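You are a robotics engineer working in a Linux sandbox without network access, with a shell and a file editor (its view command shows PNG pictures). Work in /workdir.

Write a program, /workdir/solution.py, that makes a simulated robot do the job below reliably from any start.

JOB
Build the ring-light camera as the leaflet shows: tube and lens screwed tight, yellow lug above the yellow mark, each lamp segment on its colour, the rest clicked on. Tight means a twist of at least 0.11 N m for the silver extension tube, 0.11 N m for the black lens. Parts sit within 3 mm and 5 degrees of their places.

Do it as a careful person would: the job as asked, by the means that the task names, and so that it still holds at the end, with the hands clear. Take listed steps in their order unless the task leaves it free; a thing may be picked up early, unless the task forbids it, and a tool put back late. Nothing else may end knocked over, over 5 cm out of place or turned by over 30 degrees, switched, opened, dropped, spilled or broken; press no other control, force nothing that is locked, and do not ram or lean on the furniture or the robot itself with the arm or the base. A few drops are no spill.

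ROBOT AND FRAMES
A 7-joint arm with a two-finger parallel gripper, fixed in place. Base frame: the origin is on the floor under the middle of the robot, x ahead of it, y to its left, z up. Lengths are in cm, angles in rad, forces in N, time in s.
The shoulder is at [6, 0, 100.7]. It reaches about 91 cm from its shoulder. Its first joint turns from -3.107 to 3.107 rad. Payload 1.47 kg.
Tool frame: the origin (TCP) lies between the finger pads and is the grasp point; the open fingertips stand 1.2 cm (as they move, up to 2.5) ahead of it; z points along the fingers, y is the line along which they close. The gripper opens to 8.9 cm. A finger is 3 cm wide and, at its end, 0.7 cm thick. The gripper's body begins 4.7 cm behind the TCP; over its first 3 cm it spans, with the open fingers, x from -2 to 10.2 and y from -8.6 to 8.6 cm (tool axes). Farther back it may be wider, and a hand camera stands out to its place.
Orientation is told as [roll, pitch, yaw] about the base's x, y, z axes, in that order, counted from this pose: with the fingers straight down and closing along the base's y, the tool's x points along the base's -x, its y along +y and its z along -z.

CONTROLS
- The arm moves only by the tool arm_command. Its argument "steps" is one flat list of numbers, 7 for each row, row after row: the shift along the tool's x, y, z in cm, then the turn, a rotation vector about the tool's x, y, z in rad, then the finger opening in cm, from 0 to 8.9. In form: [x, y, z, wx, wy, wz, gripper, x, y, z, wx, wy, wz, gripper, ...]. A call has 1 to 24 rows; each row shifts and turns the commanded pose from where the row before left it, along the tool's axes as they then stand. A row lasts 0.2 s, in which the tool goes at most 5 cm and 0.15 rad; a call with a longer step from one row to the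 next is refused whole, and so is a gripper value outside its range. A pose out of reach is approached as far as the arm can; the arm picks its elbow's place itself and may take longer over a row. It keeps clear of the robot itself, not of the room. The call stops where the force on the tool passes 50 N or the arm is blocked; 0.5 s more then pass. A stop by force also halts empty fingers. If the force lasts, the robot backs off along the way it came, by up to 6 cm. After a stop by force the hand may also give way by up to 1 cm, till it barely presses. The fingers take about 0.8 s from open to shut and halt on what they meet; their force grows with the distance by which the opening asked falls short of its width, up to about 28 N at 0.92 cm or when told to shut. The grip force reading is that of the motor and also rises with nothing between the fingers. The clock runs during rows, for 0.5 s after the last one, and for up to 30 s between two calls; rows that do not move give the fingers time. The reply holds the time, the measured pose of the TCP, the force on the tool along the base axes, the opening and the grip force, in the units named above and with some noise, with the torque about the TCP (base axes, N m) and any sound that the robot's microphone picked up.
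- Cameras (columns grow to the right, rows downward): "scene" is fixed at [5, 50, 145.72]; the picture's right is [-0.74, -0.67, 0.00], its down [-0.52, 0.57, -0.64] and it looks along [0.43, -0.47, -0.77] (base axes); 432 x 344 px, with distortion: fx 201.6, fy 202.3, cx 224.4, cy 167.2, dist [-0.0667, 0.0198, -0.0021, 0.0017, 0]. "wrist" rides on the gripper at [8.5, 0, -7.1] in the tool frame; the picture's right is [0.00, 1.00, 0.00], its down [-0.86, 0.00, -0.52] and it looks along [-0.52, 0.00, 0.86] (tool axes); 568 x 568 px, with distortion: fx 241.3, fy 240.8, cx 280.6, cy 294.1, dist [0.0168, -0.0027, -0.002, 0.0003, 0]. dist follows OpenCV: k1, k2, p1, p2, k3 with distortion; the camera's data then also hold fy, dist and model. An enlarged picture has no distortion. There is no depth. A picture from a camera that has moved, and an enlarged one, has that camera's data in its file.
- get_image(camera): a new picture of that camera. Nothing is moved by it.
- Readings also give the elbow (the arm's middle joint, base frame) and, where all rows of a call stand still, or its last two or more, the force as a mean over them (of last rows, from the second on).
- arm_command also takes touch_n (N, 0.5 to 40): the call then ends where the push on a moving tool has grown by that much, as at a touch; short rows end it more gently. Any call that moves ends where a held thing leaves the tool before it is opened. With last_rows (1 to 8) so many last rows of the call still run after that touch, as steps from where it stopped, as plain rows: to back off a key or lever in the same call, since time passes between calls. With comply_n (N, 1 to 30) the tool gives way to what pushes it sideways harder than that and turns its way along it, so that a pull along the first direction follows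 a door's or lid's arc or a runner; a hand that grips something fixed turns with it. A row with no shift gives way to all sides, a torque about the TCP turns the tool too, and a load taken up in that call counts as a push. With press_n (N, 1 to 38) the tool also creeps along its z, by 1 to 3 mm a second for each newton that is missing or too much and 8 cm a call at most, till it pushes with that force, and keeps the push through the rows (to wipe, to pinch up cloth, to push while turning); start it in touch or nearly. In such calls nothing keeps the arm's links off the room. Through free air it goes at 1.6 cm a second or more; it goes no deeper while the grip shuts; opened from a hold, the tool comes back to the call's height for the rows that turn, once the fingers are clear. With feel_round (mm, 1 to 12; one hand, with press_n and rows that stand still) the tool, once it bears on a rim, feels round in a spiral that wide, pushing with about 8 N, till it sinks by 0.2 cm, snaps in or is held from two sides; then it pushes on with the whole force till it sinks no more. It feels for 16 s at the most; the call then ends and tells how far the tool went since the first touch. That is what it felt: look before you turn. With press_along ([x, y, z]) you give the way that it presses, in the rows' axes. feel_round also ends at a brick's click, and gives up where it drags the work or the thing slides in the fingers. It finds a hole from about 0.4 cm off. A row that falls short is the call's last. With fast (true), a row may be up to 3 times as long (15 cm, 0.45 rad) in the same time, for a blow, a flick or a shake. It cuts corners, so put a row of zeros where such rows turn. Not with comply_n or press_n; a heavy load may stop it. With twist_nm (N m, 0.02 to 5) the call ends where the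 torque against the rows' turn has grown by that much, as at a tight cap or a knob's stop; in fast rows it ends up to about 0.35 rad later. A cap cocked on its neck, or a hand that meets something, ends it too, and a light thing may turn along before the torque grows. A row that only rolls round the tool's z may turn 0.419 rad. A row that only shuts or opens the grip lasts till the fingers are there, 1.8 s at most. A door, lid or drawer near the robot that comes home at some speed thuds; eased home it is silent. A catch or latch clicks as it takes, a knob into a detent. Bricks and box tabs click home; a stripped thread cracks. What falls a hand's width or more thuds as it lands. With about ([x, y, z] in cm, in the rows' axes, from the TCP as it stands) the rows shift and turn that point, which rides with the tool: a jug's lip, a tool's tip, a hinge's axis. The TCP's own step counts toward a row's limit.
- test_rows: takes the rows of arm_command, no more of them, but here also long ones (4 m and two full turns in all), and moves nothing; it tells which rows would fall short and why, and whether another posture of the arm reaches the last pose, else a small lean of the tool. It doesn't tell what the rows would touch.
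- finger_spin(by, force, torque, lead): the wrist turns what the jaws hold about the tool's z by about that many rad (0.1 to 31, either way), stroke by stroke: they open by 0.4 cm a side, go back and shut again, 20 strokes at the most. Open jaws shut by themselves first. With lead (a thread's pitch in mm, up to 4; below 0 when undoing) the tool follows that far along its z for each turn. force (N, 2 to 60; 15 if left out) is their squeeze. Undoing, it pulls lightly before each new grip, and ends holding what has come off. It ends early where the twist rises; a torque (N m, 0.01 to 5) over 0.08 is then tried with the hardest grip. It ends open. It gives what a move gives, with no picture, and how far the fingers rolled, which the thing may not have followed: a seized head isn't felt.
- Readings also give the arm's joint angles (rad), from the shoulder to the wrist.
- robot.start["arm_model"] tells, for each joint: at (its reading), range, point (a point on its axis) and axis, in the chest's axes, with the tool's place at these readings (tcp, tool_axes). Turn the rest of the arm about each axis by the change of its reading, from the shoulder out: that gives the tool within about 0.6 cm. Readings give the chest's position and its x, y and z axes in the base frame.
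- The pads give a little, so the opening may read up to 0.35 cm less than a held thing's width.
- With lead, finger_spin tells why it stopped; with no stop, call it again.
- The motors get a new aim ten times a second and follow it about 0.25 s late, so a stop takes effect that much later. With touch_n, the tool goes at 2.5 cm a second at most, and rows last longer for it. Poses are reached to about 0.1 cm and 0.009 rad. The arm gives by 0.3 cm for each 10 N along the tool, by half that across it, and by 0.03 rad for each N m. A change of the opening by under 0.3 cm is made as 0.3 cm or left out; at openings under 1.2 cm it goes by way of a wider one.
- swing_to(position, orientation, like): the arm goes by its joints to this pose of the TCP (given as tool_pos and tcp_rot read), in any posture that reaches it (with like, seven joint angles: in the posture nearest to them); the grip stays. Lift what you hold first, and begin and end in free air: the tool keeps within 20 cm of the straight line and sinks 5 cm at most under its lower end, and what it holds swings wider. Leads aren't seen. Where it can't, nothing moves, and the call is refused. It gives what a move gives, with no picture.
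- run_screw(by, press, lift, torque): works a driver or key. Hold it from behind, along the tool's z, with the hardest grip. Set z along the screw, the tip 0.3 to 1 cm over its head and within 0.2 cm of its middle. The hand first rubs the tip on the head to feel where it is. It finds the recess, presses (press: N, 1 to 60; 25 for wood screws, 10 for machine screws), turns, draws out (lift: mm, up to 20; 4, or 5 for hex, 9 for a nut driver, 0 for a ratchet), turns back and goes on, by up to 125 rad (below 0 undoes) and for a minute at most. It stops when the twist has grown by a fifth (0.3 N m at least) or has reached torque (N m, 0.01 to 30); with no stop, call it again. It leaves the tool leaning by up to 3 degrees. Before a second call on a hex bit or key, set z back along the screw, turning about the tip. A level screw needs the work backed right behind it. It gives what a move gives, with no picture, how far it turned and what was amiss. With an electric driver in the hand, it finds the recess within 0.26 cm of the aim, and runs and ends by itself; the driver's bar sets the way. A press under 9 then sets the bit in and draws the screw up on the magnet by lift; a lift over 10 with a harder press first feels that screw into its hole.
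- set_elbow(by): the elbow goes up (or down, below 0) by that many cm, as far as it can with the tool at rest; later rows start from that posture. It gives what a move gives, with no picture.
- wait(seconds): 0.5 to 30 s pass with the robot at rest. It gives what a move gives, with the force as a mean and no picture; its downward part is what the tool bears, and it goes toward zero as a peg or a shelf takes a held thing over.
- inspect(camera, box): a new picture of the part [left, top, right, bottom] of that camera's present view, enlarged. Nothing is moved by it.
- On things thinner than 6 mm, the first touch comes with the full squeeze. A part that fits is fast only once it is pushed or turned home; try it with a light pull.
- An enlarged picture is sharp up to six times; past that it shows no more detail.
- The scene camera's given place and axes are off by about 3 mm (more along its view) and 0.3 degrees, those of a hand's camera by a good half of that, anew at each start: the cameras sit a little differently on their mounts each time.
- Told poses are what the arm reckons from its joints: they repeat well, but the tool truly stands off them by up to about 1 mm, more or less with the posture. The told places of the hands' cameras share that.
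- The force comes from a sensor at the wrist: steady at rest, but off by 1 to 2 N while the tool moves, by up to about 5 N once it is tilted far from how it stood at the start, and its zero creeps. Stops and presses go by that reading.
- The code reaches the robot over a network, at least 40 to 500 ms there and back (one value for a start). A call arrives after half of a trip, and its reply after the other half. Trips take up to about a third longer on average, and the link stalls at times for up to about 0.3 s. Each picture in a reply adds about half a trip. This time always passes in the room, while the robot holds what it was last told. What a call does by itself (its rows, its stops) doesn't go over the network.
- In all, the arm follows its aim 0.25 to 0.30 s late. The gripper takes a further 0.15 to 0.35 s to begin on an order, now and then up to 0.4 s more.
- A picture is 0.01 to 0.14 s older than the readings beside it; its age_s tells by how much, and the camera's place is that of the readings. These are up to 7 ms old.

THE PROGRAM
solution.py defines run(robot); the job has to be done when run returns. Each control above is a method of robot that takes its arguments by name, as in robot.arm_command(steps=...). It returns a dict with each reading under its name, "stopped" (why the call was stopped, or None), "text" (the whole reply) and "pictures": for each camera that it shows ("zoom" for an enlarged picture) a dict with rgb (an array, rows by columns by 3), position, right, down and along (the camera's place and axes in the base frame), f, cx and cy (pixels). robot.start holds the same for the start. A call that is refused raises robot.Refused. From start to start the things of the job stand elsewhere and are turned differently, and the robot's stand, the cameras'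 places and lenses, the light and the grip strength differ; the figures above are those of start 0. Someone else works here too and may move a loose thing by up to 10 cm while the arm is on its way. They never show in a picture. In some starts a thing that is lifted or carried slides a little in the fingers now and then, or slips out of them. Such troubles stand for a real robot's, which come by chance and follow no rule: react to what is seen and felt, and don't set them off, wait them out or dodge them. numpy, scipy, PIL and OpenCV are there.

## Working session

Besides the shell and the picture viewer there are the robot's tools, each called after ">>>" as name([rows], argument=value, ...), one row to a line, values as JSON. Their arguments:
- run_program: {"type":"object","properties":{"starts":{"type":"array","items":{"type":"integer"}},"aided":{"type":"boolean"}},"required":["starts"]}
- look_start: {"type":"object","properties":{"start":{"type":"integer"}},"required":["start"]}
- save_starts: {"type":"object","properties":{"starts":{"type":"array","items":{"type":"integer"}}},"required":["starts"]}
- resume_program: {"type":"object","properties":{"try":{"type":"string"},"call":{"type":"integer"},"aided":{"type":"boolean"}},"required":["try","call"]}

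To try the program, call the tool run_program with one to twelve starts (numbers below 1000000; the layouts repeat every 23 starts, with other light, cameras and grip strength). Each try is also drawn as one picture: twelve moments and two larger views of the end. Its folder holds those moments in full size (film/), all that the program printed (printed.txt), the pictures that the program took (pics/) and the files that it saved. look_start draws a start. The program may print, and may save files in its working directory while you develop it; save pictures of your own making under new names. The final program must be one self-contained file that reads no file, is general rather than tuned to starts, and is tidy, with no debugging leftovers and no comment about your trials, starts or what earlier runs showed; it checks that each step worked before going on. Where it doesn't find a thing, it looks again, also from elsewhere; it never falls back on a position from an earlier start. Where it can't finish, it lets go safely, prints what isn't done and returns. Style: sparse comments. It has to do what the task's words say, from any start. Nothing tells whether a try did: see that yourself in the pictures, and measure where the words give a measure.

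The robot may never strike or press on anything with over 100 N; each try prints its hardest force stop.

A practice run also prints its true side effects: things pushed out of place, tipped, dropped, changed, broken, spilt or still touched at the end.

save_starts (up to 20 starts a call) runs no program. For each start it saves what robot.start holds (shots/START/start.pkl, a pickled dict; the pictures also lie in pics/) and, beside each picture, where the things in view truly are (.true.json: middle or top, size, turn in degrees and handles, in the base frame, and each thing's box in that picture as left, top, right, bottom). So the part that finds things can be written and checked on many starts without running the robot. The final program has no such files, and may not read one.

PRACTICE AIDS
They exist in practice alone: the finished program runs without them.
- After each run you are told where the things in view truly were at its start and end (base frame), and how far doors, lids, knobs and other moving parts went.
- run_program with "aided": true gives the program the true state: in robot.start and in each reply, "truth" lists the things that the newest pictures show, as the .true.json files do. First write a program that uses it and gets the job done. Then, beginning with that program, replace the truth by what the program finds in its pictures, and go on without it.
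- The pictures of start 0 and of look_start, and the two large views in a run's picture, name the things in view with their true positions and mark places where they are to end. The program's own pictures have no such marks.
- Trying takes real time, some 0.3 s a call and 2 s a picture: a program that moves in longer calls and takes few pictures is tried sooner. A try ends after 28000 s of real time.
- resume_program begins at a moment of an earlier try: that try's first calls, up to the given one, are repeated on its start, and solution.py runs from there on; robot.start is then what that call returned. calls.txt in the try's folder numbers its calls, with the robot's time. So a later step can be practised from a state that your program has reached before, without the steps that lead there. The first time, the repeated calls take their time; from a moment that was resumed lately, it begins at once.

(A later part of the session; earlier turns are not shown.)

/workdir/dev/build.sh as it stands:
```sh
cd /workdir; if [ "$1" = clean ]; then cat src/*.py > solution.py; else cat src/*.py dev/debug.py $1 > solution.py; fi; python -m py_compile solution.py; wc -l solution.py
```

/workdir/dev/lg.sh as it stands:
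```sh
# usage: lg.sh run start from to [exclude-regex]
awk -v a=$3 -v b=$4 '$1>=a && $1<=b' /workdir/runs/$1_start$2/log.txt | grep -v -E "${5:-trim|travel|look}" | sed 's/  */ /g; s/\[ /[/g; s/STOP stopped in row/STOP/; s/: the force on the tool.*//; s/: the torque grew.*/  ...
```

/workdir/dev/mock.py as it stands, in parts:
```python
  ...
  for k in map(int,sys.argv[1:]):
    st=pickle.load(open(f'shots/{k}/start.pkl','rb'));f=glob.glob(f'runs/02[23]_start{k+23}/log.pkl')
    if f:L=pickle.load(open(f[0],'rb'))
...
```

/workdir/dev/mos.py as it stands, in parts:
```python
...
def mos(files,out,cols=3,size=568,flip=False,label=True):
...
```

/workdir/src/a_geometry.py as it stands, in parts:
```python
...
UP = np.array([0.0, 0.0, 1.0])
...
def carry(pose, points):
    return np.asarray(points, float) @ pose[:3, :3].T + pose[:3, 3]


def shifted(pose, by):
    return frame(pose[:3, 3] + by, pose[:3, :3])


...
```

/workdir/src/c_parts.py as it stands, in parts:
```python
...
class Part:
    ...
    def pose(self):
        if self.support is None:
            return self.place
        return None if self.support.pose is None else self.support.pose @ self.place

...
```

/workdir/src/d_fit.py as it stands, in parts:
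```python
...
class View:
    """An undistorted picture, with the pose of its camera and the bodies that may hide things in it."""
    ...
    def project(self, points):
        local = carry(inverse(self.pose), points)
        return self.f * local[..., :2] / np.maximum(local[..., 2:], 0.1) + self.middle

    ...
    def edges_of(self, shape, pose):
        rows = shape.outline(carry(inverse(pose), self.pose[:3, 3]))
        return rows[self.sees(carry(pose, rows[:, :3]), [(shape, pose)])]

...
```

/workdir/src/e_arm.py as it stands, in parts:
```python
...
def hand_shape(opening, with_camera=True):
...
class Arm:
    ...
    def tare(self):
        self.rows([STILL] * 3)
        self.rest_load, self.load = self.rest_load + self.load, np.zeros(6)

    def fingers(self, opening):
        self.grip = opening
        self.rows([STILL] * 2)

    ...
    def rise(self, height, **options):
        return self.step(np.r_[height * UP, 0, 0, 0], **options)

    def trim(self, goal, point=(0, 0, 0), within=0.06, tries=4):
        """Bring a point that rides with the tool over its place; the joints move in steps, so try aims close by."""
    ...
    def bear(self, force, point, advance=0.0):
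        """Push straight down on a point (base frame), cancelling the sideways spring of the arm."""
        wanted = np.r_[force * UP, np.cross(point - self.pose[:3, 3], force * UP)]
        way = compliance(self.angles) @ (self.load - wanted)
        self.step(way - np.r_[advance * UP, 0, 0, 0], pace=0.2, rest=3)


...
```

```bash
cd /workdir; for s in 60 61 62 63 64 65 66 67 68 69 70 71; do echo -n "$s: "; grep -E "HEARD" runs/034_start$s/log.txt | sed 's/  */ /g' | awk '{n=split($3,a,"."); for(i=1;i<=NF;i++) if($i=="HEARD") printf "%s %s %s%s; ", $1, a[1], $(i+1), ($(i+2)~/^[a-z]/?$(i+2):"")}'; grep -o "tightened to ...." runs/034_start$s/log.txt | cut -c14- | tr '\n' ' '; echo; done; sh dev/lg.sh 034 61 172 186 look;  sh dev/lg.sh 034 70 168 176 look
```

```text
60: 60 push_top snap; 310 push_top snap; 354 place snap; 387 place snap; 596 push_top snap; 0.18 0.20 
61: 66 push_top snap; 0.17 
62: 86 push_top snap; 216 offer pop; 217 place snap; 227 screw pop; 228 screw snap; 331 push_top snap; 421 push_top pop; 0.20 0.20 
63: 98 push_top snap; 336 push_top snap; 368 place snap; 411 place snap; 662 push_top snap; 0.19 0.20 
64: 83 push_top snap; 343 push_top snap; 385 place snap; 417 place snap; 807 push_top snap; 0.20 0.18 
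65: 80 push_top snap; 328 push_top snap; 361 place snap; 402 place snap; 656 push_top snap; 0.17 0.18 
66: 57 push_top snap; 301 push_top snap; 331 place snap; 366 place snap; 0.41 0.19 
67: 67 push_top snap; 302 push_top snap; 334 place snap; 377 place snap; 581 push_top snap; 0.19 0.19 
68: 167 push_top snap; 302 screw pop; 303 screw snap; 304 screw pop; 305 screw snap; 341 screw pop; 0.19 0.19 
69: 71 push_top snap; 132 screw pop; 136 fit snap; 317 push_top snap; 352 place snap; 383 place snap; 634 push_top snap; 0.18 0.19 
70: 61 push_top snap; 0.20 
71: 62 push_top snap; 342 push_top snap; 382 place snap; 415 place snap; 635 push_top snap; 0.20 0.17 
173 ## glance ['filter@18.1,48.3,0', 'blue lamp segment@27.7,40.7,-107', 'lens@18.2,36.5,-0', 'pillar holder@38.6,43.0,135']
174 grasp.travel.swing [18.16 36.52 84.64] W [0 -1 0 10 0 0] op 4.28 q7 0.19 
175 fetch.grasp.fingers [18.15 36.54 84.76] W [0 0 0 2 -2 0] op 5.36 q7 0.19 
177 FIT measure LENS [18.23 36.43 74.03] -0.0 d [0.06 -0.09 0.03] [0. 0. -0.] q 0.74 0.5s
178 fetch.grasp.glide [18.25 36.43 81.66] W [0 0 0 0 -1 0] op 5.36 q7 0.20 
179 grasp.close_on.glide [18.29 36.44 78.25] W [0 0 0 1 -5 0] op 5.36 q7 0.21 
180 grasp.close_on.trim [18.14 36.42 78.26] W [0 0 0 0 -2 0] op 5.36 q7 0.20 
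181 grasp.close_on.trim [18.27 36.42 78.27] W [0 0 0 1 -2 0] op 5.36 q7 0.20 
182 grasp.close_on.fingers [18.28 36.42 78.27] W [0 0 0 -1 -2 0] op 0.0 q7 0.20 
182 PRINT fitting the lens: the fingers missed it
183 _rc.recover.fingers [18.28 36.42 78.27] W [0 0 0 1 -4 0] op 1.2 q7 0.20 
184 _rc.recover.glide [18.23 36.36 82.26] W [0 0 0 2 -4 -1] op 1.2 q7 0.19 
185 glance.travel.glide [18.2 36.39 83.8 ] W [0 0 0 0 -4 0] op 1.2 q7 0.19 
186 glance.travel.swing [15.69 28.9 94.98] W [0 0 0 2 2 -2] op 1.2 q7 -0.00 
168 fetch.grasp.fingers [17.2 42.29 84.66] W [0 0 0 5 6 0] op 5.39 q7 -0.26 
170 FIT measure LENS [17.29 42.24 74.05] -0.0 d [0.05 -0.04 0.05] [0. 0. -0.] q 0.72 0.6s
171 fetch.grasp.glide [17.29 42.21 81.78] W [0 0 0 5 9 0] op 5.39 q7 -0.26 
172 grasp.close_on.glide [17.31 42.19 78.25] W [0 0 0 1 7 -1] op 5.39 q7 -0.26 
173 grasp.close_on.fingers [17.31 42.2 78.26] W [0 0 0 1 4 -1] op 0.0 q7 -0.26 
173 PRINT fitting the lens: the fingers missed it
174 _rc.recover.fingers [17.31 42.2 78.26] W [0 0 0 2 5 -1] op 1.21 q7 -0.26 
175 _rc.recover.glide [17.31 42.25 82.28] W [0 0 0 6 1 0] op 1.21 q7 -0.26 
176 glance.travel.glide [17.3 42.17 83.77] W [0 0 0 4 -2 0] op 1.21 q7 -0.26 
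```

```bash
cd /workdir && cat dev/mos.py; ls runs/034_start61/pics | tail -30 | tr '\n' ' '; ls runs/034_start70/pics | tail -24 | tr '\n' ' '; W=200 sh dev/lg.sh 034 70 176 230 'look|travel|recover|fingers'
```

```text
import sys,cv2,numpy as np,os
def mos(files,out,cols=3,size=568,flip=False,label=True):
    ims=[]
    for f in files:
        a=cv2.imread(f) if isinstance(f,str) else f
        if flip: a=a[::-1,::-1]
        k=size/max(a.shape[:2]); a=cv2.resize(a,None,fx=k,fy=k,interpolation=cv2.INTER_AREA if k<1 else cv2.INTER_CUBIC)
        b=np.zeros((size,size,3),np.uint8); b[:a.shape[0],:a.shape[1]]=a[:size,:size]
        if isinstance(f,str) and label: cv2.putText(b,os.path.basename(f)[:-4],(4,16),0,.5,(0,255,255),1)
        ims.append(b)
    while len(ims)%cols: ims.append(ims[0]*0)
    cv2.imwrite(out,np.vstack([np.hstack(ims[i:i+cols]) for i in range(0,len(ims),cols)]))
if __name__=='__main__':
    mos(sys.argv[5:],sys.argv[1],int(sys.argv[2]),int(sys.argv[3]),sys.argv[4]=='1')
219_zoom.json 219_zoom.png 223_zoom.json 223_zoom.png 228_zoom.json 228_zoom.png 231_zoom.json 231_zoom.png 234_zoom.json 234_zoom.png 238_zoom.json 238_zoom.png 241_zoom.json 241_zoom.png 244_zoom.json 244_zoom.png 248_zoom.json 248_zoom.png 252_zoom.json 252_zoom.png 255_zoom.json 255_zoom.png 258_zoom.json 258_zoom.png 261_zoom.json 261_zoom.png 264_zoom.json 264_zoom.png 268_zoom.json 268_zoom.png 216_zoom.json 216_zoom.png 219_zoom.json 219_zoom.png 222_zoom.json 222_zoom.png 226_zoom.json 226_zoom.png 229_zoom.json 229_zoom.png 234_zoom.json 234_zoom.png 239_zoom.json 239_zoom.png 243_zoom.json 243_zoom.png 249_zoom.json 249_zoom.png 253_zoom.json 253_zoom.png 258_zoom.json 258_zoom.png 263_zoom.json 263_zoom.png 179 ## glance ['base@26.2,32.1,-148']
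192 ## survey ['base@26.2,32.1,-148', 'ring housing@83.4,7.0,165', 'diffuser@34.8,55.3,0', 'filter@36.9,17.2,0', 'white lamp segment@53.1,-5.0,142', 'blue lamp segment@45.9,18.1,-135', 'red lamp segme
195 ## glance ['diffuser@34.9,55.3,0', 'lens@14.1,49.6,-0']
199 FIT measure LENS [14.13 49.59 73.99] -0.0 d [-0.01 0.02 -0.01] [-0. -0. 0.] q 0.10 0.7s
199 PRINT fitting the lens: the lens is not where it was
204 ## glance ['base@26.2,32.1,-148', 'diffuser@34.9,55.3,0', 'lens@14.1,49.6,-0']
208 FIT measure LENS [14.13 49.61 74. ] 0.0 d [-0.01 0.04 0. ] [-0. 0. 0.] q 0.06 0.7s
208 PRINT fitting the lens: the lens is not where it was
213 ## glance ['base@26.2,32.0,-148', 'diffuser@34.9,55.3,0', 'lens@14.1,49.6,-0']
217 FIT measure LENS [14.12 49.53 74. ] -0.0 d [-0.02 -0.02 0. ] [-0. 0. -0.] q 0.09 0.6s
217 PRINT fitting the lens: the lens is not where it was
222 ## glance ['base@26.2,32.1,-148', 'diffuser@34.9,55.3,0', 'lens@14.1,49.6,-0']
226 FIT measure LENS [14.13 49.64 74. ] -0.0 d [-0.01 0.07 -0. ] [-0. -0. 0.] q 0.10 0.5s
226 PRINT fitting the lens: the lens is not where it was
226 PRINT Not finished: dev limit.
```

```bash
cd /workdir && cat > dev/pic.py <<'E'
# usage: pic.py out cols size run_start:call ...
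import sys,glob,pickle
from mos import mos
def path(tag):
    r,n=tag.split(':');d=f"/workdir/runs/{r.split('_')[0]}_start{r.split('_')[1]}"
    S=pickle.load(open(d+'/log.pkl','rb'));ns=[l['n'] for l in S['looks']]
    return sorted(glob.glob(d+'/pics/*_zoom.png'),key=lambda f:int(f.split('/')[-1].split('_')[0]))[-len(ns):][ns.index(int(n))]
if __name__=='__main__': mos([path(t) for t in sys.argv[4:]],sys.argv[1],int(sys.argv[2]),int(sys.argv[3]))
E
python dev/pic.py /tmp/a.png 3 450 034_70:170 034_70:195 034_70:199
```

```text
(no output)
```

View /tmp/a.png

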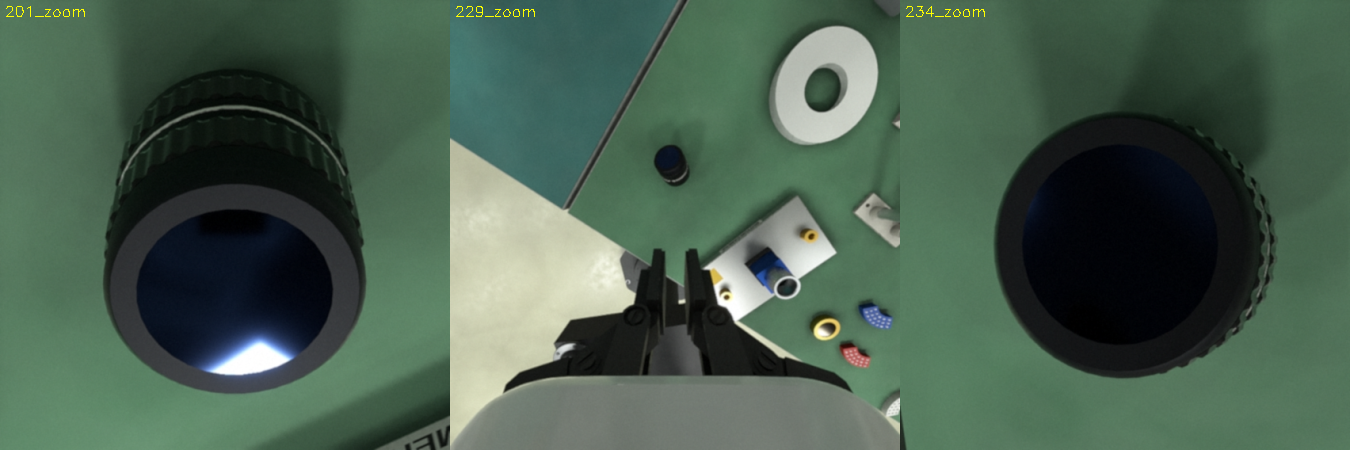

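```bash
cd /workdir && sh dev/lg.sh 034 62 340 423 'look|travel|trim|tare' | cut -d' ' -f2- | sed 's/.*\.\(.*\..*\) \[/\1 [/' | head -64
```

```text
43 93.31] W [0 0 0 -5 -4 0] op 3.08 q7 0.86 
 -0.01] [0. 0. -0.] q 0.81 0.1s
44 90.25] W [0 0 0 0 -3 -1] op 3.08 q7 0.86 
4 84.43] W [0 0 0 3 -6 -1] op 3.08 q7 0.87 
4 84.43] W [0 0 0 6 -7 -1] op 1.6 q7 0.87 
38 86.94] W [0 0 -1 2 -5 -1] op 1.6 q7 0.87 
15 0.02] [-0. 0. 0.3] q 0.79 1.2s
12 0.22] [0.3 3.9 -0. ] q 0.70 1.8s
83 88.77] W [-1 0 1 -4 6 0] op 1.56 q7 0.17 STOP 1
 86.32] W [-1 2 -23 30 -31 -4] op 1.56 q7 0.16 STOP 11
 86.3 ] W [0 0 0 5 3 1] op 1.56 q7 0.16 
06 86.01] W [-1 2 -23 26 -32 -4] op 1.56 q7 0.16 STOP 4
98 86.06] W [0 0 1 13 2 0] op 1.56 q7 0.16 
02 85.72] W [-2 2 -22 24 -30 -3] op 1.56 q7 0.16 STOP 4
## sink first pillar True over rest -0.02
97 85.72] W [0 1 2 24 2 -2] op 1.56 q7 0.15 
98 84.44] W [0 1 -2 20 -5 -2] op 1.56 q7 0.15 
99 84.35] W [1 1 15 15 15 0] op 1.56 q7 0.15 
95 84.33] W [0 0 23 7 39 0] op 1.56 q7 0.14 
94 84.33] W [0 1 4 15 4 -1] op 1.56 q7 0.14 
9 84.36] W [-1 3 -22 24 -32 -4] op 2.75 q7 0.14 
04 84.34] W [-1 2 -20 28 -26 -5] op 2.75 q7 0.14 
1 89.22] W [-2 2 -23 24 -35 -4] op 2.75 q7 0.15 
93 93.01] W [-2 2 -23 33 -33 -4] op 0.0 q7 0.17 
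96 91.63] W [-1 2 -23 26 -28 -4] op 0.0 q7 0.17 
94 90.16] W [0 0 0 1 -1 0] op 0.0 q7 0.17 
96 89.63] W [0 0 0 -3 -5 -1] op 0.0 q7 0.17 
9 88.6 ] W [0 0 0 -5 -1 0] op 0.0 q7 0.17 
8 87.09] W [0 0 0 -1 -5 0] op 0.0 q7 0.17 
68 85.33] W [0 0 0 -5 -3 1] op 0.0 q7 0.17 
57 83.24] W [0 0 0 -3 -5 0] op 0.0 q7 0.18 
37 80.85] W [0 0 0 -3 1 1] op 0.0 q7 0.18 
36 80.85] W [0 0 0 -4 2 1] op 0.0 q7 0.18 
42 83.03] W [0 0 0 -4 -5 2] op 0.0 q7 0.18 
94 93.03] W [0 0 0 -4 -2 0] op 0.0 q7 0.17 
95 91.57] W [0 0 0 -1 -5 1] op 0.0 q7 0.18 
95 90.11] W [0 0 0 2 -5 0] op 0.0 q7 0.18 
9 89.6 ] W [0 0 0 0 -3 1] op 0.0 q7 0.18 
83 88.51] W [0 0 0 0 4 0] op 0.0 q7 0.17 
74 86.93] W [0 0 0 -2 -1 0] op 0.0 q7 0.18 
61 85.12] W [0 0 0 1 1 1] op 0.0 q7 0.17 
54 82.99] W [0 0 0 -3 -1 1] op 0.0 q7 0.18 
3 80.66] W [0 0 0 -1 3 2] op 0.0 q7 0.18 
3 80.66] W [0 0 0 -4 2 2] op 0.0 q7 0.18 
35 82.77] W [0 0 0 -1 -3 2] op 0.0 q7 0.18 
92 93.07] W [0 0 0 -3 -1 0] op 0.0 q7 -0.86 
01 91.53] W [0 0 0 2 0 0] op 0.0 q7 -0.86 
99 90.14] W [0 0 0 -4 5 0] op 0.0 q7 -0.86 
95 89.59] W [0 0 0 -3 3 0] op 0.0 q7 -0.85 
85 88.46] W [0 0 0 -6 0 1] op 0.0 q7 -0.86 
85 86.98] W [0 0 0 -2 5 0] op 0.0 q7 -0.85 
79 85.1 ] W [0 0 0 -2 2 0] op 0.0 q7 -0.85 
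61 83.22] W [0 0 4 10 9 2] op 0.0 q7 -0.85 
66 82.95] W [2 0 27 68 87 -4] op 0.0 q7 -0.87 HEARD pop 
62 82.96] W [0 0 5 14 14 4] op 0.0 q7 -0.88 
68 84.94] W [0 0 0 0 2 0] op 0.0 q7 -0.87 
PRINT fitting the first pillar: no click was heard
```

```bash
cd /workdir && sh dev/lg.sh 034 68 292 344 'look|travel|trim|tare' | cut -d' ' -f3- | sed 's/ op [0-9.]*//'; sh dev/lg.sh 034 68 364 373 'look'
```

```text
[58.66 36.8 86.72] W [0 0 0 5 -4 -1] q7 -0.16 
[58.65 36.72 86.29] W [0 0 1 5 1 -1] q7 -0.16 STOP 6
sink lens True over rest -0.09
[58.65 36.72 86.29] W [0 0 1 4 -1 1] q7 -0.16 
[58.59 36.89 86.28] W [0 0 1 -1 6 0] q7 -2.57 
[58.61 36.84 86.27] W [0 -1 0 -6 -9 0] q7 -2.57 
[58.64 36.78 86.27] W [0 -2 0 -4 -10 0] q7 -2.57 
[58.63 36.79 86.27] W [0 -1 0 -4 -13 0] q7 -2.15 
[58.64 36.79 86.26] W [0 0 0 -3 -10 0] q7 -1.75 
[58.61 36.79 86.24] W [1 0 1 -1 -18 -2] q7 -1.34 HEARD pop 
[58.65 36.79 86.23] W [0 0 0 2 -10 -3] q7 -0.94 HEARD snap 
[58.65 36.8 86.23] W [0 0 2 0 -1 -1] q7 -0.54 HEARD pop 
[58.66 36.79 86.23] W [1 0 1 4 -6 0] q7 -0.14 HEARD snap 
[58.68 36.78 86.23] W [0 0 0 1 -8 -1] q7 0.25 
[58.69 36.76 86.22] W [-1 -1 2 -5 -8 0] q7 0.64 
[58.67 36.74 86.22] W [2 0 0 -2 -14 1] q7 1.04 
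[58.65 36.76 86.23] W [-1 -3 3 -2 -6 1] q7 1.44 
[58.63 36.74 86.23] W [0 -1 0 1 -11 1] q7 1.83 
[58.62 36.74 86.22] W [-1 -1 0 5 -12 0] q7 2.23 
[58.62 36.74 86.22] W [-1 0 0 4 -12 0] q7 2.23 
[58.6 36.69 86.2 ] W [0 0 0 3 -7 -1] q7 -2.58 
[58.6 36.69 86.19] W [0 0 0 -1 0 0] q7 -2.58 
[58.59 36.71 86.21] W [0 1 0 1 -2 0] q7 -2.58 
[58.6 36.74 86.2 ] W [0 1 1 -5 2 1] q7 -2.18 
[58.59 36.75 86.2 ] W [0 0 0 2 3 1] q7 -1.77 
[58.6 36.77 86.19] W [0 0 0 2 0 1] q7 -1.36 
[58.62 36.76 86.19] W [0 0 2 -6 6 1] q7 -0.96 
[58.63 36.76 86.18] W [0 1 1 2 -2 0] q7 -0.56 
[58.64 36.75 86.18] W [1 1 0 -7 5 0] q7 -0.17 
[58.67 36.78 86.16] W [0 0 0 -6 3 3] q7 0.23 
[58.67 36.77 86.16] W [0 0 2 -9 3 1] q7 0.62 
[58.67 36.76 86.15] W [0 0 0 -7 -2 3] q7 1.02 
[58.66 36.75 86.15] W [0 -2 0 -1 8 2] q7 1.41 
[58.65 36.74 86.14] W [0 -1 2 -5 2 1] q7 1.80 
[58.63 36.73 86.14] W [0 0 0 -4 -1 0] q7 2.19 
[58.63 36.73 86.13] W [0 0 0 -3 4 1] q7 2.19 
[58.57 36.71 86.1 ] W [0 0 0 -4 2 0] q7 -2.58 
[58.57 36.71 86.09] W [0 0 0 -5 2 0] q7 -2.59 
[58.56 36.74 86.11] W [0 0 0 3 1 0] q7 -2.59 
[58.56 36.76 86.1 ] W [0 0 0 1 1 1] q7 -2.19 
[58.57 36.76 86.1 ] W [0 2 0 10 0 2] q7 -1.78 
[58.59 36.81 86.09] W [-1 0 0 0 -3 1] q7 -1.37 
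[58.6 36.82 86.08] W [0 0 2 2 4 1] q7 -0.97 
[58.62 36.81 86.08] W [0 0 1 3 -4 1] q7 -0.57 
[58.64 36.8 86.08] W [0 0 0 4 1 2] q7 -0.17 
[58.68 36.78 86.05] W [-1 0 2 2 3 1] q7 0.23 
[58.63 36.72 86.08] W [2 1 0 7 0 2] q7 0.62 HEARD pop 
[58.64 36.78 86.06] W [1 0 0 2 -3 1] q7 1.02 
[58.67 36.74 86.04] W [0 -1 2 1 4 0] q7 1.41 
[58.65 36.7 86.03] W [0 0 0 4 -2 1] q7 1.80 
364 screw.tighten.bear [58.67 36.8 86.01] W [0 0 0 1 4 20] op 3.88 q7 1.81 
365 screw.fingers [58.67 36.79 86.01] W [0 0 0 1 6 1] op 4.88 q7 1.81 
365 PRINT lens: tightened to 0.19 N m
366 screw.withdraw.rise [58.65 36.75 88.03] W [0 0 0 1 3 -1] op 4.88 q7 1.81 
367 screw.withdraw.glide [58.7 36.71 91.26] W [0 0 0 3 3 0] op 4.88 q7 1.81 
368 push_sides.travel.glide [58.69 36.72 94.03] W [0 0 0 4 2 -1] op 4.88 q7 1.80 
369 push_sides.travel.swing [59.07 36.42 93.95] W [0 0 0 0 1 -8] op 4.88 q7 -2.00 
370 push_sides.travel.glide [58.98 36.44 91.15] W [0 0 0 -5 2 -2] op 4.88 q7 -2.04 
371 secure.push_sides.fingers [58.99 36.44 91.15] W [0 0 0 -2 0 -6] op 5.48 q7 -2.04 
372 secure.push_sides.tare [58.99 36.45 91.15] W [0 0 0 1 2 -6] op 5.48 q7 -2.04 
373 push_sides.close_on.glide [59.07 36.46 81.4 ] W [0 0 1 -6 -9 -1] op 5.48 q7 -2.17 STOP 24
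373 PRINT fitting the lens: the fingers met something
```

```bash
cd /workdir && cat > dev/x1.py <<'E'
def run(robot):
    a=Arm(robot);P=a.pose[:3,3].copy();G=a.pose.copy()
    def s(t):_print(t,((a.pose[:3,3]-P)*100).round().astype(int).tolist(),a.load.round().astype(int).tolist(),a.snaps,a.pops)
    a.grip=4.9;a.tare();a.fingers(4);a.fingers(0);s('grip')
    for f in (10,22,0,-4):a.bear(f,P);s(f'b{f}')
    for up in (0.2,0.5,1.5):
        n=a.snaps
        a.rise(up,pace=.15,touch_n=8);s('up')
        a.trim(shifted(G,(a.pose[2,3]-P[2])*UP),within=.03)
        a.rise(-2,pace=.15,touch_n=2.5);s('touch')
        for f in (10,17,22,25,0,0):a.bear(f,P);s(f'b{f}')
        if a.snaps>n:break
    a.fingers(5);s('open')
E
sh dev/build.sh dev/x1.py; awk '$1>=349 && $1<=360' runs/034_start62/log.txt | sed 's/  */ /g' | cut -c1-150; python dev/pic.py /tmp/a.png 2 500 034_62:342 034_62:$(grep -m1 "measure_hold PILLAR" runs/034_start62/log.txt | awk '{print $1}')
```

```text
1422 solution.py
 349 566.9 offer.travel.glide [65.09 9.81 88.76] W [ 0 0 4 0 -5 0] op 1.56 q7 0.17 
 350 567.9 look_at._l.look [65.09 9.81 88.76] W [ 0 0 4 2 -6 0] op 1.56 q7 0.17 
 351 567.9 FIT measure BASE [58.42 13.84 74.02] 150.1 d [ 0.01 -0.15 0.02] [-0. 0. 0.3] q 0.79 1.2s
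 352 570.4 look_at._l.look [65.11 9.81 88.76] W [-1 0 4 0 1 0] op 1.56 q7 0.17 
 353 570.4 FIT measure_hold PILLAR [64.31 9.74 78.82] 149.6 d [-1.34 0.12 0.22] [ 0.3 3.9 -0. ] q 0.70 1.8s
 354 573.8 place.offer.glide [65.51 9.83 88.77] W [-1 0 1 -4 6 0] op 1.56 q7 0.17 STOP stopped in row 1: the force on the tool changed by as much as w
 355 574.8 place.offer.trim [67.14 10.04 88.61] W [ 1 -1 20 -17 26 2] op 1.56 q7 0.16 
 356 575.8 place.offer.trim [66.97 10. 88.06] W [ 2 -2 23 -22 37 4] op 1.56 q7 0.16 
 357 576.8 place.offer.trim [66.89 9.98 87.84] W [ 2 -2 23 -23 36 3] op 1.56 q7 0.16 
 358 577.7 place.offer.trim [66.8 10. 87.54] W [ 2 -1 23 -28 35 5] op 1.56 q7 0.16 
 359 578.7 place.offer.trim [66.79 9.98 87.47] W [ 1 -2 22 -22 33 4] op 1.56 q7 0.16 
 360 579.7 place.offer.trim [66.77 10.02 87.36] W [ 1 -2 22 -26 32 4] op 1.56 q7 0.16 
```

>>> resume_program(try="runs/034_start68", call=365)

```text
start 68: the program ran to its end; ended at 603 s after 35 calls; force stops 0; side effects: none; picture: runs/035_start68/film.png
truly, at the start (base frame, cm): camera base middle [63.9, 39.6, 75.4], turned -46.0 degrees; ring housing middle [89.4, 16.7, 74.6], turned -137.0 degrees; white lamp segment middle [57.5, 4.2, 74.5], turned -130.0 degrees; blue lamp segment middle [51.9, 34.0, 74.5], turned 22.0 degrees; red lamp segment middle [75.3, 1.6, 74.5], turned 135.0 degrees; green lamp segment middle [68.4, 16.4, 74.5], turned 55.0 degrees; blue camera middle [54.9, 53.9, 76.2], turned -69.0 degrees; silver extension tube middle [58.7, 29.5, 75.2], turned -19.0 degrees; black lens middle [41.0, 41.8, 76.3], turned -4.0 degrees; brass-rimmed filter middle [31.8, 38.1, 74.6], turned 131.0 degrees; pillar middle [43.9, 51.7, 80.9], turned -45.0 degrees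; pillar middle [47.4, 48.2, 80.9], turned -45.0 degrees; white diffuser ring middle [32.4, 61.7, 74.8], turned -105.0 degrees
truly, at the end (base frame, cm): camera base middle [58.7, 36.8, 75.4], turned -46.0 degrees; ring housing middle [89.4, 16.7, 74.6], turned -137.0 degrees; blue lamp segment middle [49.5, 29.5, 74.5], turned 22.0 degrees; blue camera middle [58.7, 36.7, 78.0], turned -136.0 degrees; silver extension tube middle [58.7, 36.7, 81.0], turned -29.0 degrees; black lens middle [58.7, 36.7, 84.1], turned 44.0 degrees; brass-rimmed filter middle [31.8, 38.1, 74.6], turned 131.0 degrees; pillar middle [43.9, 51.7, 80.9], turned -45.0 degrees; pillar middle [47.4, 48.2, 80.9], turned -45.0 degrees; white diffuser ring middle [32.4, 61.7, 74.8], turned -105.0 degrees; leaflet middle [71.4, 61.9, 87.3], turned -43.0 degrees
grip [0, 1, 1] [0, 0, 0, 4, 1, 0] 0 0
b10 [-1, 0, 0] [0, 1, 9, 6, 6, 0] 0 0
b22 [0, -1, 0] [0, 0, 19, -2, -9, 1] 0 0
b0 [1, 1, 0] [-2, -1, 5, 2, 5, 1] 0 0
b-4 [2, 1, 15] [-1, -1, -2, -8, 5, 3] 0 0
up [6, 4, 29] [-2, -2, -3, -22, 13, 5] 0 0
touch [0, -2, 15] [0, 0, 0, -5, -1, 1] 0 0
b10 [0, 2, 13] [0, 0, 8, -1, 2, 1] 0 0
b17 [-2, 1, 11] [0, -1, 16, -1, -1, 2] 0 0
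b22 [-2, 0, -6] [0, 0, 20, -7, 4, 2] 0 0
b25 [-1, 1, -7] [0, 0, 24, -1, -3, 1] 0 0
b0 [1, 3, -5] [0, 1, 3, 12, -11, 0] 0 0
b0 [0, 2, -5] [0, 0, 1, 5, -9, 0] 0 0
up [1, 1, 28] [0, 1, -2, -2, -2, 1] 0 0
touch [6, 3, 9] [0, -1, 0, 5, 2, 2] 0 0
b10 [-3, -2, 7] [0, 0, 9, 0, -1, 0] 0 0
b17 [-2, -6, 6] [0, 1, 15, 9, -7, 2] 0 0
b22 [-1, -2, -8] [1, 1, 20, -7, 7, 3] 0 0
b25 [0, -2, -9] [0, 1, 24, 2, -5, 1] 0 0
b0 [-1, -1, -8] [0, 0, 5, 4, 0, 2] 0 0
b0 [2, 5, -5] [0, -2, 1, -2, -6, 0] 0 0
up [-2, 9, 153] [0, 0, -2, 8, -6, 0] 0 0
touch [3, 3, 69] [0, 0, -2, 1, 0, 0] 0 0
b10 [-7, -2, 7] [2, 2, 1, 21, -23, 7] 0 0
b17 [-7, -7, 4] [0, 1, 14, 10, -4, 3] 0 0
b22 [-2, -3, -10] [1, 1, 20, 4, -4, 3] 0 0
b25 [-2, -4, -11] [0, 1, 24, 3, 5, 1] 0 0
b0 [0, -3, -10] [-1, 0, 5, -1, -5, 1] 0 0
b0 [-5, -4, -8] [1, 0, 0, 5, -21, 4] 0 0
open [-4, -2, -19] [0, 0, 1, -1, -6, 1] 0 0
```

View /tmp/a.png

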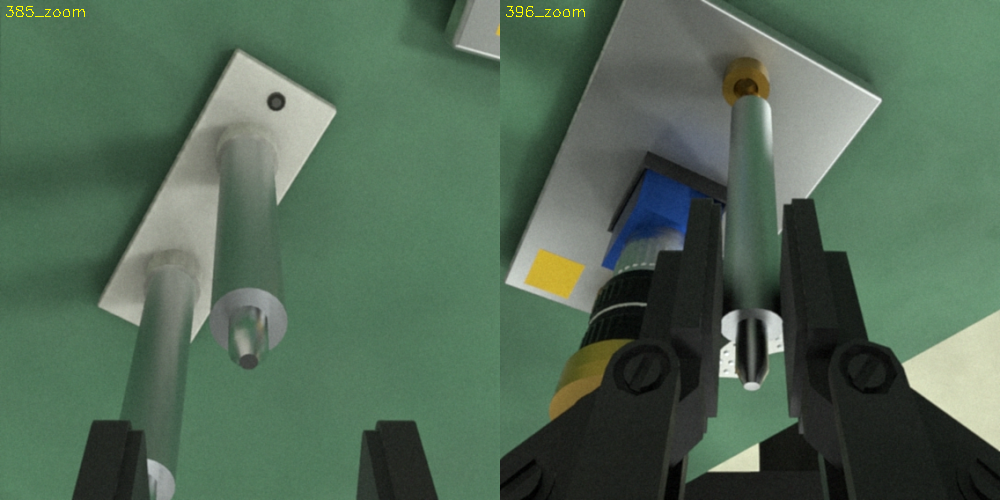

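```bash
cd /workdir && sh dev/lg.sh 034 64 630 770 'look|travel|trim|tare|offer.rise|glide|fingers' | cut -d' ' -f2- | sed 's/ op [0-9.]*//; s/offer.sink.//; s/ q7 [-0-9.]*//' | cut -c1-110 | grep -v ^bear | head -48; echo; sh dev/lg.sh 034 66 505 540 'look|travel|trim' | cut -d' ' -f2- | sed 's/ q7 [-0-9.]*//'| cut -c1-120
```

```text
fetch.set_aside.rise [63.49 8.16 78.5 ] W [0 0 0 2 2 0] 
FIT measure_hold SEGMENT [63.05 6.84 77.12] 173.4 d [0.11 0.06 -0.05] [0.1 0.5 -0.5] q 0.87 0.1s
set_aside.set_down.rise [62.74 7.06 76.05] W [0 0 0 7 -1 0] STOP 6
set_down.withdraw.rise [62.65 7.12 78.07] W [0 0 0 2 -2 -1] 
## glance ['green lamp segment@63.0,7.0,173']
FIT measure SEGMENT [62.93 7.03 74.06] 173.3 d [0.04 -0.03 0.06] [0. 0. -0.] q 0.90 0.1s
place.fetch.rise [62.74 7.05 79.38] W [0 0 0 -2 -1 -1] 
FIT measure HOUSING [66.27 21.37 86.62] -35.5 d [0. 0.05 -0.02] [-0. 0. -0.] q 0.78 1.4s
FIT measure_hold SEGMENT [66.97 17.38 89.94] -80.7 d [0.08 0.07 -0.11] [0. -0. 0.2] q 0.64 1.7s
rise [66.91 17.39 90.46] W [0 0 0 -2 -4 0] STOP 5
## sink green lamp segment False over rest 0.42
FIT measure HOUSING [66.26 21.38 86.62] -35.5 d [-0.01 0. -0.01] [-0. 0. -0.] q 0.78 1.8s
FIT measure_hold SEGMENT [66.96 17.46 89.82] -80.8 d [-0. -0.02 0.01] [-0.1 0.2 -0. ] q 0.61 1.5s
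rise [66.89 17.34 90.49] W [0 0 1 2 -2 0] STOP 6
## sink green lamp segment False over rest 0.45
FIT measure HOUSING [66.25 21.4 86.6 ] -35.5 d [-0.02 0.01 -0.02] [-0. 0. -0.] q 0.77 1.8s
FIT measure_hold SEGMENT [66.84 17.46 89.69] -80.1 d [-0.03 -0.02 -0.01] [-0. 0.1 -0.1] q 0.61 1.9s
rise [66.99 17.31 90.52] W [0 0 1 -5 0 1] STOP 6
## sink green lamp segment False over rest 0.48
FIT measure HOUSING [66.25 21.38 86.63] -35.6 d [0. -0.02 0.03] [-0. 0. -0.1] q 0.78 1.8s
FIT measure_hold SEGMENT [66.92 17.48 89.68] -80.1 d [0.02 0.01 -0.01] [-0.1 -0.2 -0.4] q 0.60 2.0s
rise [66.87 17.44 90.46] W [0 0 1 2 6 1] STOP 8
## sink green lamp segment False over rest 0.43
FIT measure HOUSING [66.25 21.38 86.63] -35.5 d [-0. 0. 0.] [-0. 0. 0.1] q 0.77 1.9s
FIT measure_hold SEGMENT [66.91 17.42 89.75] -80.4 d [0.01 0. -0.01] [0. 0.2 -0.3] q 0.57 1.7s
rise [66.8 17.34 90.48] W [-1 0 0 -2 -7 -1] STOP 7
## sink green lamp segment False over rest 0.41
PRINT fitting the green lamp segment: it doesn't go into its seat
FIT measure HOUSING [66.28 21.4 86.6 ] -35.5 d [0.02 0.04 -0.03] [-0. 0. -0.] q 0.72 1.8s
FIT measure_hold SEGMENT [66.99 17.52 89.71] -80.1 d [0.07 -0.01 0.05] [-0.1 0. -0.3] q 0.62 1.7s
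rise [66.87 17.34 90.46] W [0 0 1 0 -5 -1] STOP 6
## sink green lamp segment False over rest 0.41
FIT measure HOUSING [66.28 21.38 86.62] -35.5 d [0.01 -0.02 0.01] [-0. 0. 0.1] q 0.78 1.6s
FIT measure_hold SEGMENT [67.22 17.53 89.4 ] -76.0 d [0.29 0.01 -0.05] [0. 0.1 -4.1] q 0.82 1.7s
rise [66.53 17.29 90.06] W [-1 0 1 3 -10 0] STOP 9
## sink green lamp segment True over rest 0.07

FIT measure_hold SEGMENT [58.81 26.54 89.8 ] 86.4 d [0.06 -0.08 0.01] [0.1 -0.2 -0.1] q 0.86 0.1s
place.offer.glide [58.96 26.46 90.86] W [0 0 0 1 2 1] op 2.89 
place.offer.tare [58.85 26.59 90.88] W [0 0 0 -4 7 1] op 2.89 
offer.sink.rise [58.84 26.57 90.46] W [0 0 1 -1 -5 1] op 2.89 STOP 6
offer.sink.bear [58.79 26.53 90.31] W [0 1 2 0 -4 0] op 2.89 
offer.sink.rise [58.8 26.55 90.26] W [0 0 1 -1 -2 1] op 2.89 STOP 4
offer.sink.bear [58.81 26.58 90.18] W [1 2 6 -7 10 1] op 2.89 
## sink red lamp segment True over rest 0.10
place.release.fingers [58.8 26.59 90.2 ] W [0 0 1 5 -3 0] op 4.16 
place.withdraw.rise [58.74 26.49 91.92] W [0 0 1 -3 -3 -1] op 4.16 
place.withdraw.glide [58.69 26.46 92.56] W [0 0 0 1 -1 0] op 4.16 
FIT sight SEGMENT [58.56 26.32 87.47] 91.5 d [-0.12 0.35 0.46] [4.5 4.8 5. ] q 0.95 1.2s
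FIT measure HOUSING [58.67 22.5 86.63] -138.4 d [-0.02 -0.01 0.02] [-0. -0. 0.3] q 0.71 1.5s
FIT sight SEGMENT [58.97 26.47 87.42] 87.3 d [0.05 -0.07 0.39] [1.5 3.1 0.7] q 0.72 1.3s
FIT measure HOUSING [58.64 22.43 86.62] -138.6 d [0.07 0.04 -0.01] [-0. 0. -0.1] q 0.89 0.2s
FIT sight SEGMENT [58.5 26.3 87.45] 91.4 d [-0.07 0.39 0.43] [4.3 4.7 4.8] q 0.90 0.9s
PRINT fitting the red lamp segment: it doesn't sit in its place
_rc.recover.fingers [58.91 26.38 94.03] W [0 0 0 1 -6 0] op 5.36 
```

```bash
cd /workdir && cat dev/common.py; cat > dev/ov.py <<'E'
import sys,glob,pickle
from common import *
from mos import mos
class Run:
    def __init__(s,tag):
        a,b=tag.split('_');s.d=f'/workdir/runs/{a}_start{b}';s.S=pickle.load(open(s.d+'/log.pkl','rb'));s.tag=tag
        L=s.S['looks'];s.looks={l['n']:l for l in L};s.fits={}
        for f in s.S['fits']:s.fits[f['n']]=f
        s.files=dict(zip(s.looks,sorted(glob.glob(s.d+'/pics/*_zoom.png'),key=lambda f:int(f.split('/')[-1].split('_')[0]))[-len(L):]))
    def view(s,n):
        l=s.looks[n];pic=dict(rgb=cv2.imread(s.files[n])[...,::-1],f=l['f'],cx=l['middle'][0],cy=l['middle'][1])
        return View(pic,l['pose'],[(hand_shape(round(l['opening'],1),False),l['tool'])]+[(globals()[k],p) for k,p in l['bodies']])
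def paint(v,items):
    im=v.rgb[...,::-1].clip(0,255).astype(np.uint8).copy()
    for (shape,pose),c in zip(items,[(255,0,255),(0,255,255),(255,255,0)]*9):
        for u in v.project(carry(pose,v.edges_of(shape,pose)[:,:3])):cv2.circle(im,tuple(int(x*16) for x in u),18,c,-1,cv2.LINE_AA,4)
    return im
if __name__=='__main__':
    ims=[]
    for t in sys.argv[3:]:
        r,n=t.split(':');R=Run(r);f=R.fits.get(int(n));ims.append(paint(R.view(int(n)),[(globals()[f['shape']],f['pose'])] if f else []))
    mos(ims,'/tmp/a.png',int(sys.argv[1]),int(sys.argv[2]))
E
grep -h "FIT.*SEGMENT" runs/034_start66/log.txt | tail -5 | cut -c1-60;  grep -h "FIT.*SEGMENT" runs/034_start64/log.txt | grep -B1 -m1 "89.94" | cut -c1-60; awk '$1>=496 && $1<=508' runs/034_start66/log.txt | grep -E "FIT|fingers"| sed 's/  */ /g' | cut -c1-130
```

```text
import glob,sys,pickle,json,os
sys.path.insert(0,'/workdir/dev')
for f in sorted(glob.glob('/workdir/src/*.py')): exec(compile(open(f).read(),f,'exec'))
from mos import mos
np.set_printoptions(precision=3,suppress=True,linewidth=200)
def told(pic):
    A=np.stack([pic['right'],pic['down'],pic['along']],1);u,_,v=np.linalg.svd(A)
    return frame(pic['position'],u@v)
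def draw(view,items,k=1.5,gamma=.7):
    im=(255*(view.rgb[:,:,::-1]/255)**gamma).astype(np.uint8)
    im=cv2.resize(im,None,fx=k,fy=k,interpolation=cv2.INTER_CUBIC)
    for shape,pose in items:
        rows=view.edges_of(shape,pose)
        if not len(rows): continue
        uv,n=view.trace(rows,pose); d,_=view.nearest_edges(uv,n,1.5)
        for p,e in zip(uv,d): cv2.circle(im,tuple(int(x) for x in np.round(((p+.5)*k-.5)*8)),9,(0,255,255) if abs(e)<1.5 else (255,0,255),-1,cv2.LINE_AA,3)
    return im
 495  708.4 FIT measure SEGMENT [59.13 -6.53 74.11] 120.8 d 
 506  722.2 FIT measure_hold SEGMENT [58.81 26.54 89.8 ] 86.
 529  746.1 FIT sight SEGMENT [58.56 26.32 87.47] 91.5 d [-0
 534  753.4 FIT sight SEGMENT [58.97 26.47 87.42] 87.3 d [ 0
 539  760.2 FIT sight SEGMENT [58.5  26.3  87.45] 91.4 d [-0
 650  978.0 FIT measure SEGMENT [62.93  7.03 74.06] 173.3 d 
 661  994.9 FIT measure_hold SEGMENT [66.97 17.38 89.94] -80
 498 713.4 grasp.close_on.fingers [59.04 -6.32 76.92] W [0 0 0 1 5 0] op 2.89 q7 -0.65 
 504 721.0 FIT measure HOUSING [58.66 22.49 86.61] -138.7 d [-0.06 0.06 -0.02] [-0. -0. -0.5] q 0.87 0.2s
 506 722.2 FIT measure_hold SEGMENT [58.81 26.54 89.8 ] 86.4 d [ 0.06 -0.08 0.01] [ 0.1 -0.2 -0.1] q 0.86 0.1s
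```

```bash
cd /workdir && python dev/ov.py 3 440 034_66:495 034_66:506 034_66:529 034_64:650 034_64:661 034_64:659; awk '$1>=650 && $1<=657' runs/034_start64/log.txt | sed 's/  */ /g' | cut -c1-130
```

```text
 650 978.0 FIT measure SEGMENT [62.93 7.03 74.06] 173.3 d [ 0.04 -0.03 0.06] [ 0. 0. -0.] q 0.90 0.1s
 651 980.3 fetch.grasp.glide [62.73 7.01 78.25] W [ 0 0 0 -1 -1 1] op 4.37 q7 1.79 
 652 981.8 grasp.close_on.glide [62.77 7.01 76.92] W [0 0 0 1 0 1] op 4.37 q7 1.80 
 653 983.3 grasp.close_on.fingers [62.75 7.05 76.93] W [0 0 0 1 5 0] op 2.88 q7 1.80 
 654 984.8 place.fetch.rise [62.74 7.05 79.38] W [ 0 0 0 -2 -1 -1] op 2.83 q7 1.80 
 655 987.5 offer.travel.glide [62.64 6.96 92.95] W [ 0 0 0 1 -5 -1] op 2.83 q7 1.80 
 656 990.2 offer.travel.swing [66.93 17.29 92.82] W [ 0 0 0 -2 0 0] op 2.83 q7 0.11 
 657 991.1 offer.travel.glide [66.91 17.26 92.71] W [ 0 0 -1 -1 5 -1] op 2.83 q7 0.11 
```

View /tmp/a.png

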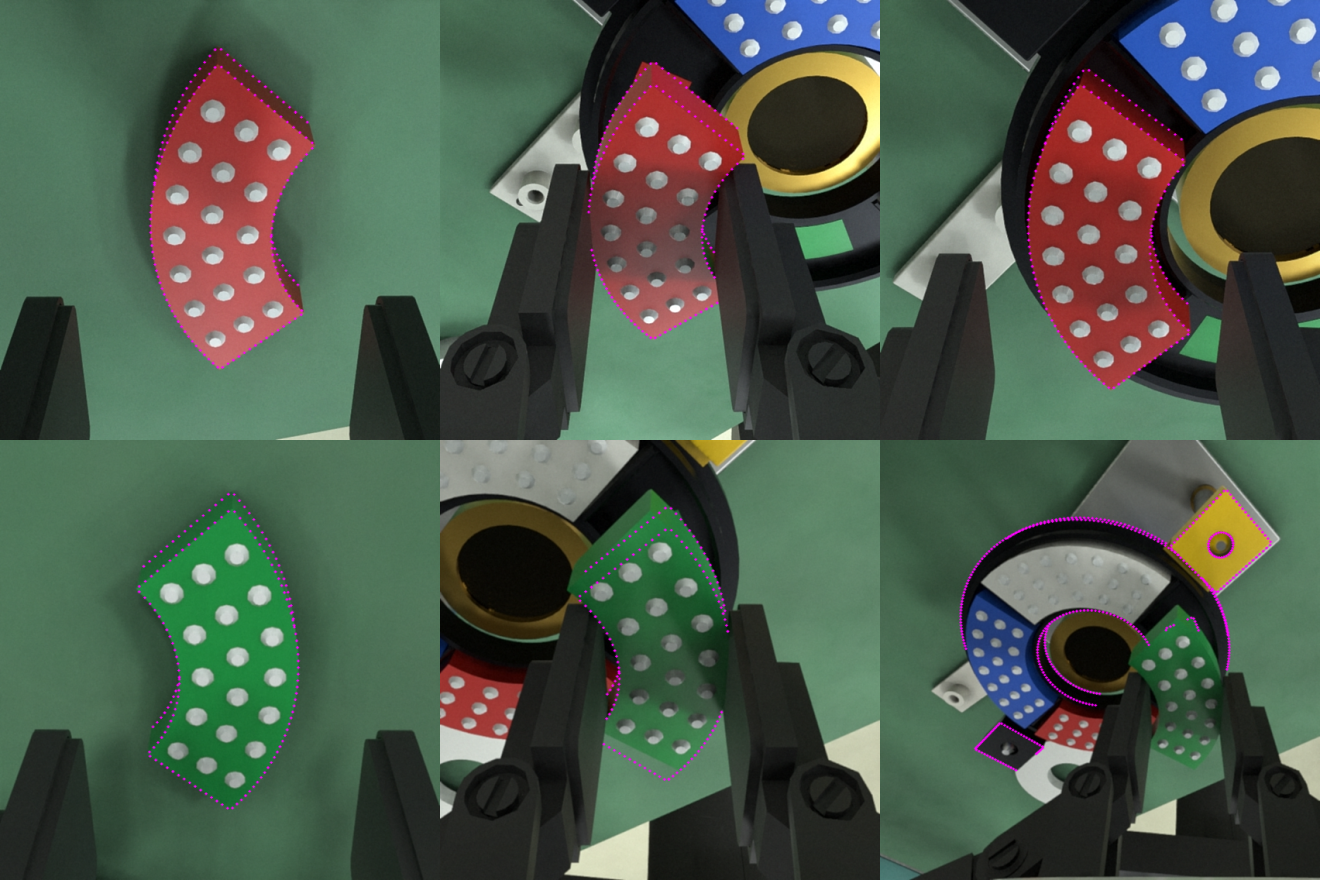

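```bash
cd /workdir && f(){ awk -v a=$2 -v b=$3 '$1>=a && $1<=b' runs/$1/log.txt | sed 's/  */ /g; s/\[ /[/g' | cut -c1-170; echo; }; f 034_start66 39 44; f 034_start69 582 596 | grep -v -E "look|recover";  grep -h "## sink" runs/034_*/log.txt | grep True | awk '{k=$(NF-4); a[k]=a[k]" "$NF} END{for(k in a) print k, a[k]}'; grep -h PRINT runs/025_start5[23]/log.txt | head -3;  grep -h "STOP" runs/034_*/log.txt | sed 's/.*STOP//; s/row [0-9]*//' | cut -c1-90 | sort | uniq -c
```

```text
 39 74.4 grasp.close_on.glide [58.63 5.84 77.89] W [0 0 -1 -6 0 0] op 5.49 q7 0.35 
 40 75.8 grasp.close_on.fingers [58.62 5.84 77.95] W [0 1 -1 -3 3 0] op 4.0 q7 0.35 
 41 77.2 place.fetch.rise [58.65 5.83 80.44] W [0 0 -2 -4 -7 -1] op 4.0 q7 0.35 
 42 78.1 offer.travel.glide [58.6 5.85 81.96] W [0 0 -2 -2 -4 0] op 4.0 q7 0.35 
 43 79.6 offer.travel.swing [58.68 22.62 82.52] W [0 0 -1 -4 2 0] op 3.85 q7 -0.30 
 44 80.4 look_at._l.look [58.67 22.59 82.49] W [1 0 0 -7 -9 -4] op 3.28 q7 -0.31 
 44 80.4 PRINT fitting the camera: it slipped out of the fingers

 582 780.0 grasp.close_on.trim [52.32 48.52 76.82] W [0 0 0 -2 0 0] op 5.47 q7 0.81 
 583 780.8 grasp.close_on.trim [52.43 48.66 76.81] W [0 0 0 2 4 0] op 5.47 q7 0.81 
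 584 781.6 grasp.close_on.trim [52.36 48.54 76.94] W [0 0 0 -4 2 0] op 5.47 q7 0.81 
 585 782.4 grasp.close_on.trim [52.26 48.59 76.79] W [0 0 0 0 3 0] op 5.47 q7 0.81 
 586 784.3 grasp.close_on.fingers [52.31 48.65 76.81] W [0 0 0 0 -4 1] op 4.0 q7 0.81 
 587 785.7 place.fetch.rise [52.29 48.63 79.31] W [0 0 0 -3 3 -1] op 4.0 q7 0.81 
 588 787.0 offer.travel.glide [52.32 48.58 86.85] W [0 0 0 1 -2 0] op 2.18 q7 0.81 STOP stopped in row 4: the held thing left the tool; the commanded pose is now the meas
 588 787.0 PRINT fitting the diffuser: it slipped out of the fingers
 591 792.8 place.travel.swing [49.91 16.78 94.98] W [0 0 0 5 5 2] op 3.39 q7 0.02 
 593 793.6 FIT sight DIFFUSER [56.64 19.27 86.45] -4.9 d [-0.11 -0.06 -0.54] [-1.2 -1.6 0. ] q 0.36 2.9s
 594 798.8 glance.travel.swing [47.13 46.76 94.99] W [0 0 1 -3 1 -1] op 3.39 q7 0.01 
 595 800.4 glance.travel.glide [46.91 47.02 94.88] W [0 0 1 1 3 0] op 3.39 q7 0.01 

camera  0.04 0.10 0.05 0.06 0.03 0.02 0.05 0.07 0.06 0.13 0.10
segment  0.02 0.02 0.08 0.04 0.07 0.02 0.03 0.09 0.01 -0.05 0.03 0.07 0.01 0.01 -0.04 0.06 -0.13 -0.10 0.10 0.01 0.02 -0.08 -0.00 -0.18 -0.15 -0.14 -0.15 -0.07 0.05 -0.00 -0.05
pillar  -0.05 0.03 -0.02 -0.07 0.00 0.01 -0.02 -0.06 -0.06 0.05 0.05 -0.04 -0.08 -0.01 -0.04 0.09 0.10
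diffuser  -0.15 -0.20 -0.13 0.05 -0.18 -0.15 -0.19
lens  -0.05 -0.15 -0.07 -0.07 -0.07 -0.04 -0.09 -0.09 -0.06 -0.05
tube  -0.02 0.02 -0.03 -0.06 -0.05 -0.05 0.04 -0.04 -0.06 -0.05 -0.06 0.05
filter  -0.03 -0.02 0.04 -0.00 -0.01 0.02 0.03 -0.02 0.09
housing  -0.13 -0.06 -0.14 -0.02 -0.03 -0.18 -0.30 -0.06
  36   69.3 PRINT fitting the camera: the camera is not where it was
  87  133.7 PRINT camera: fitted
  95  148.2 PRINT fitting the extension tube: the extension tube is not where it was
    178  stopped in : the force on the tool changed by as much as was asked; the commanded pose no
     10  stopped in : the held thing left the tool; the commanded pose is now the measured one
```

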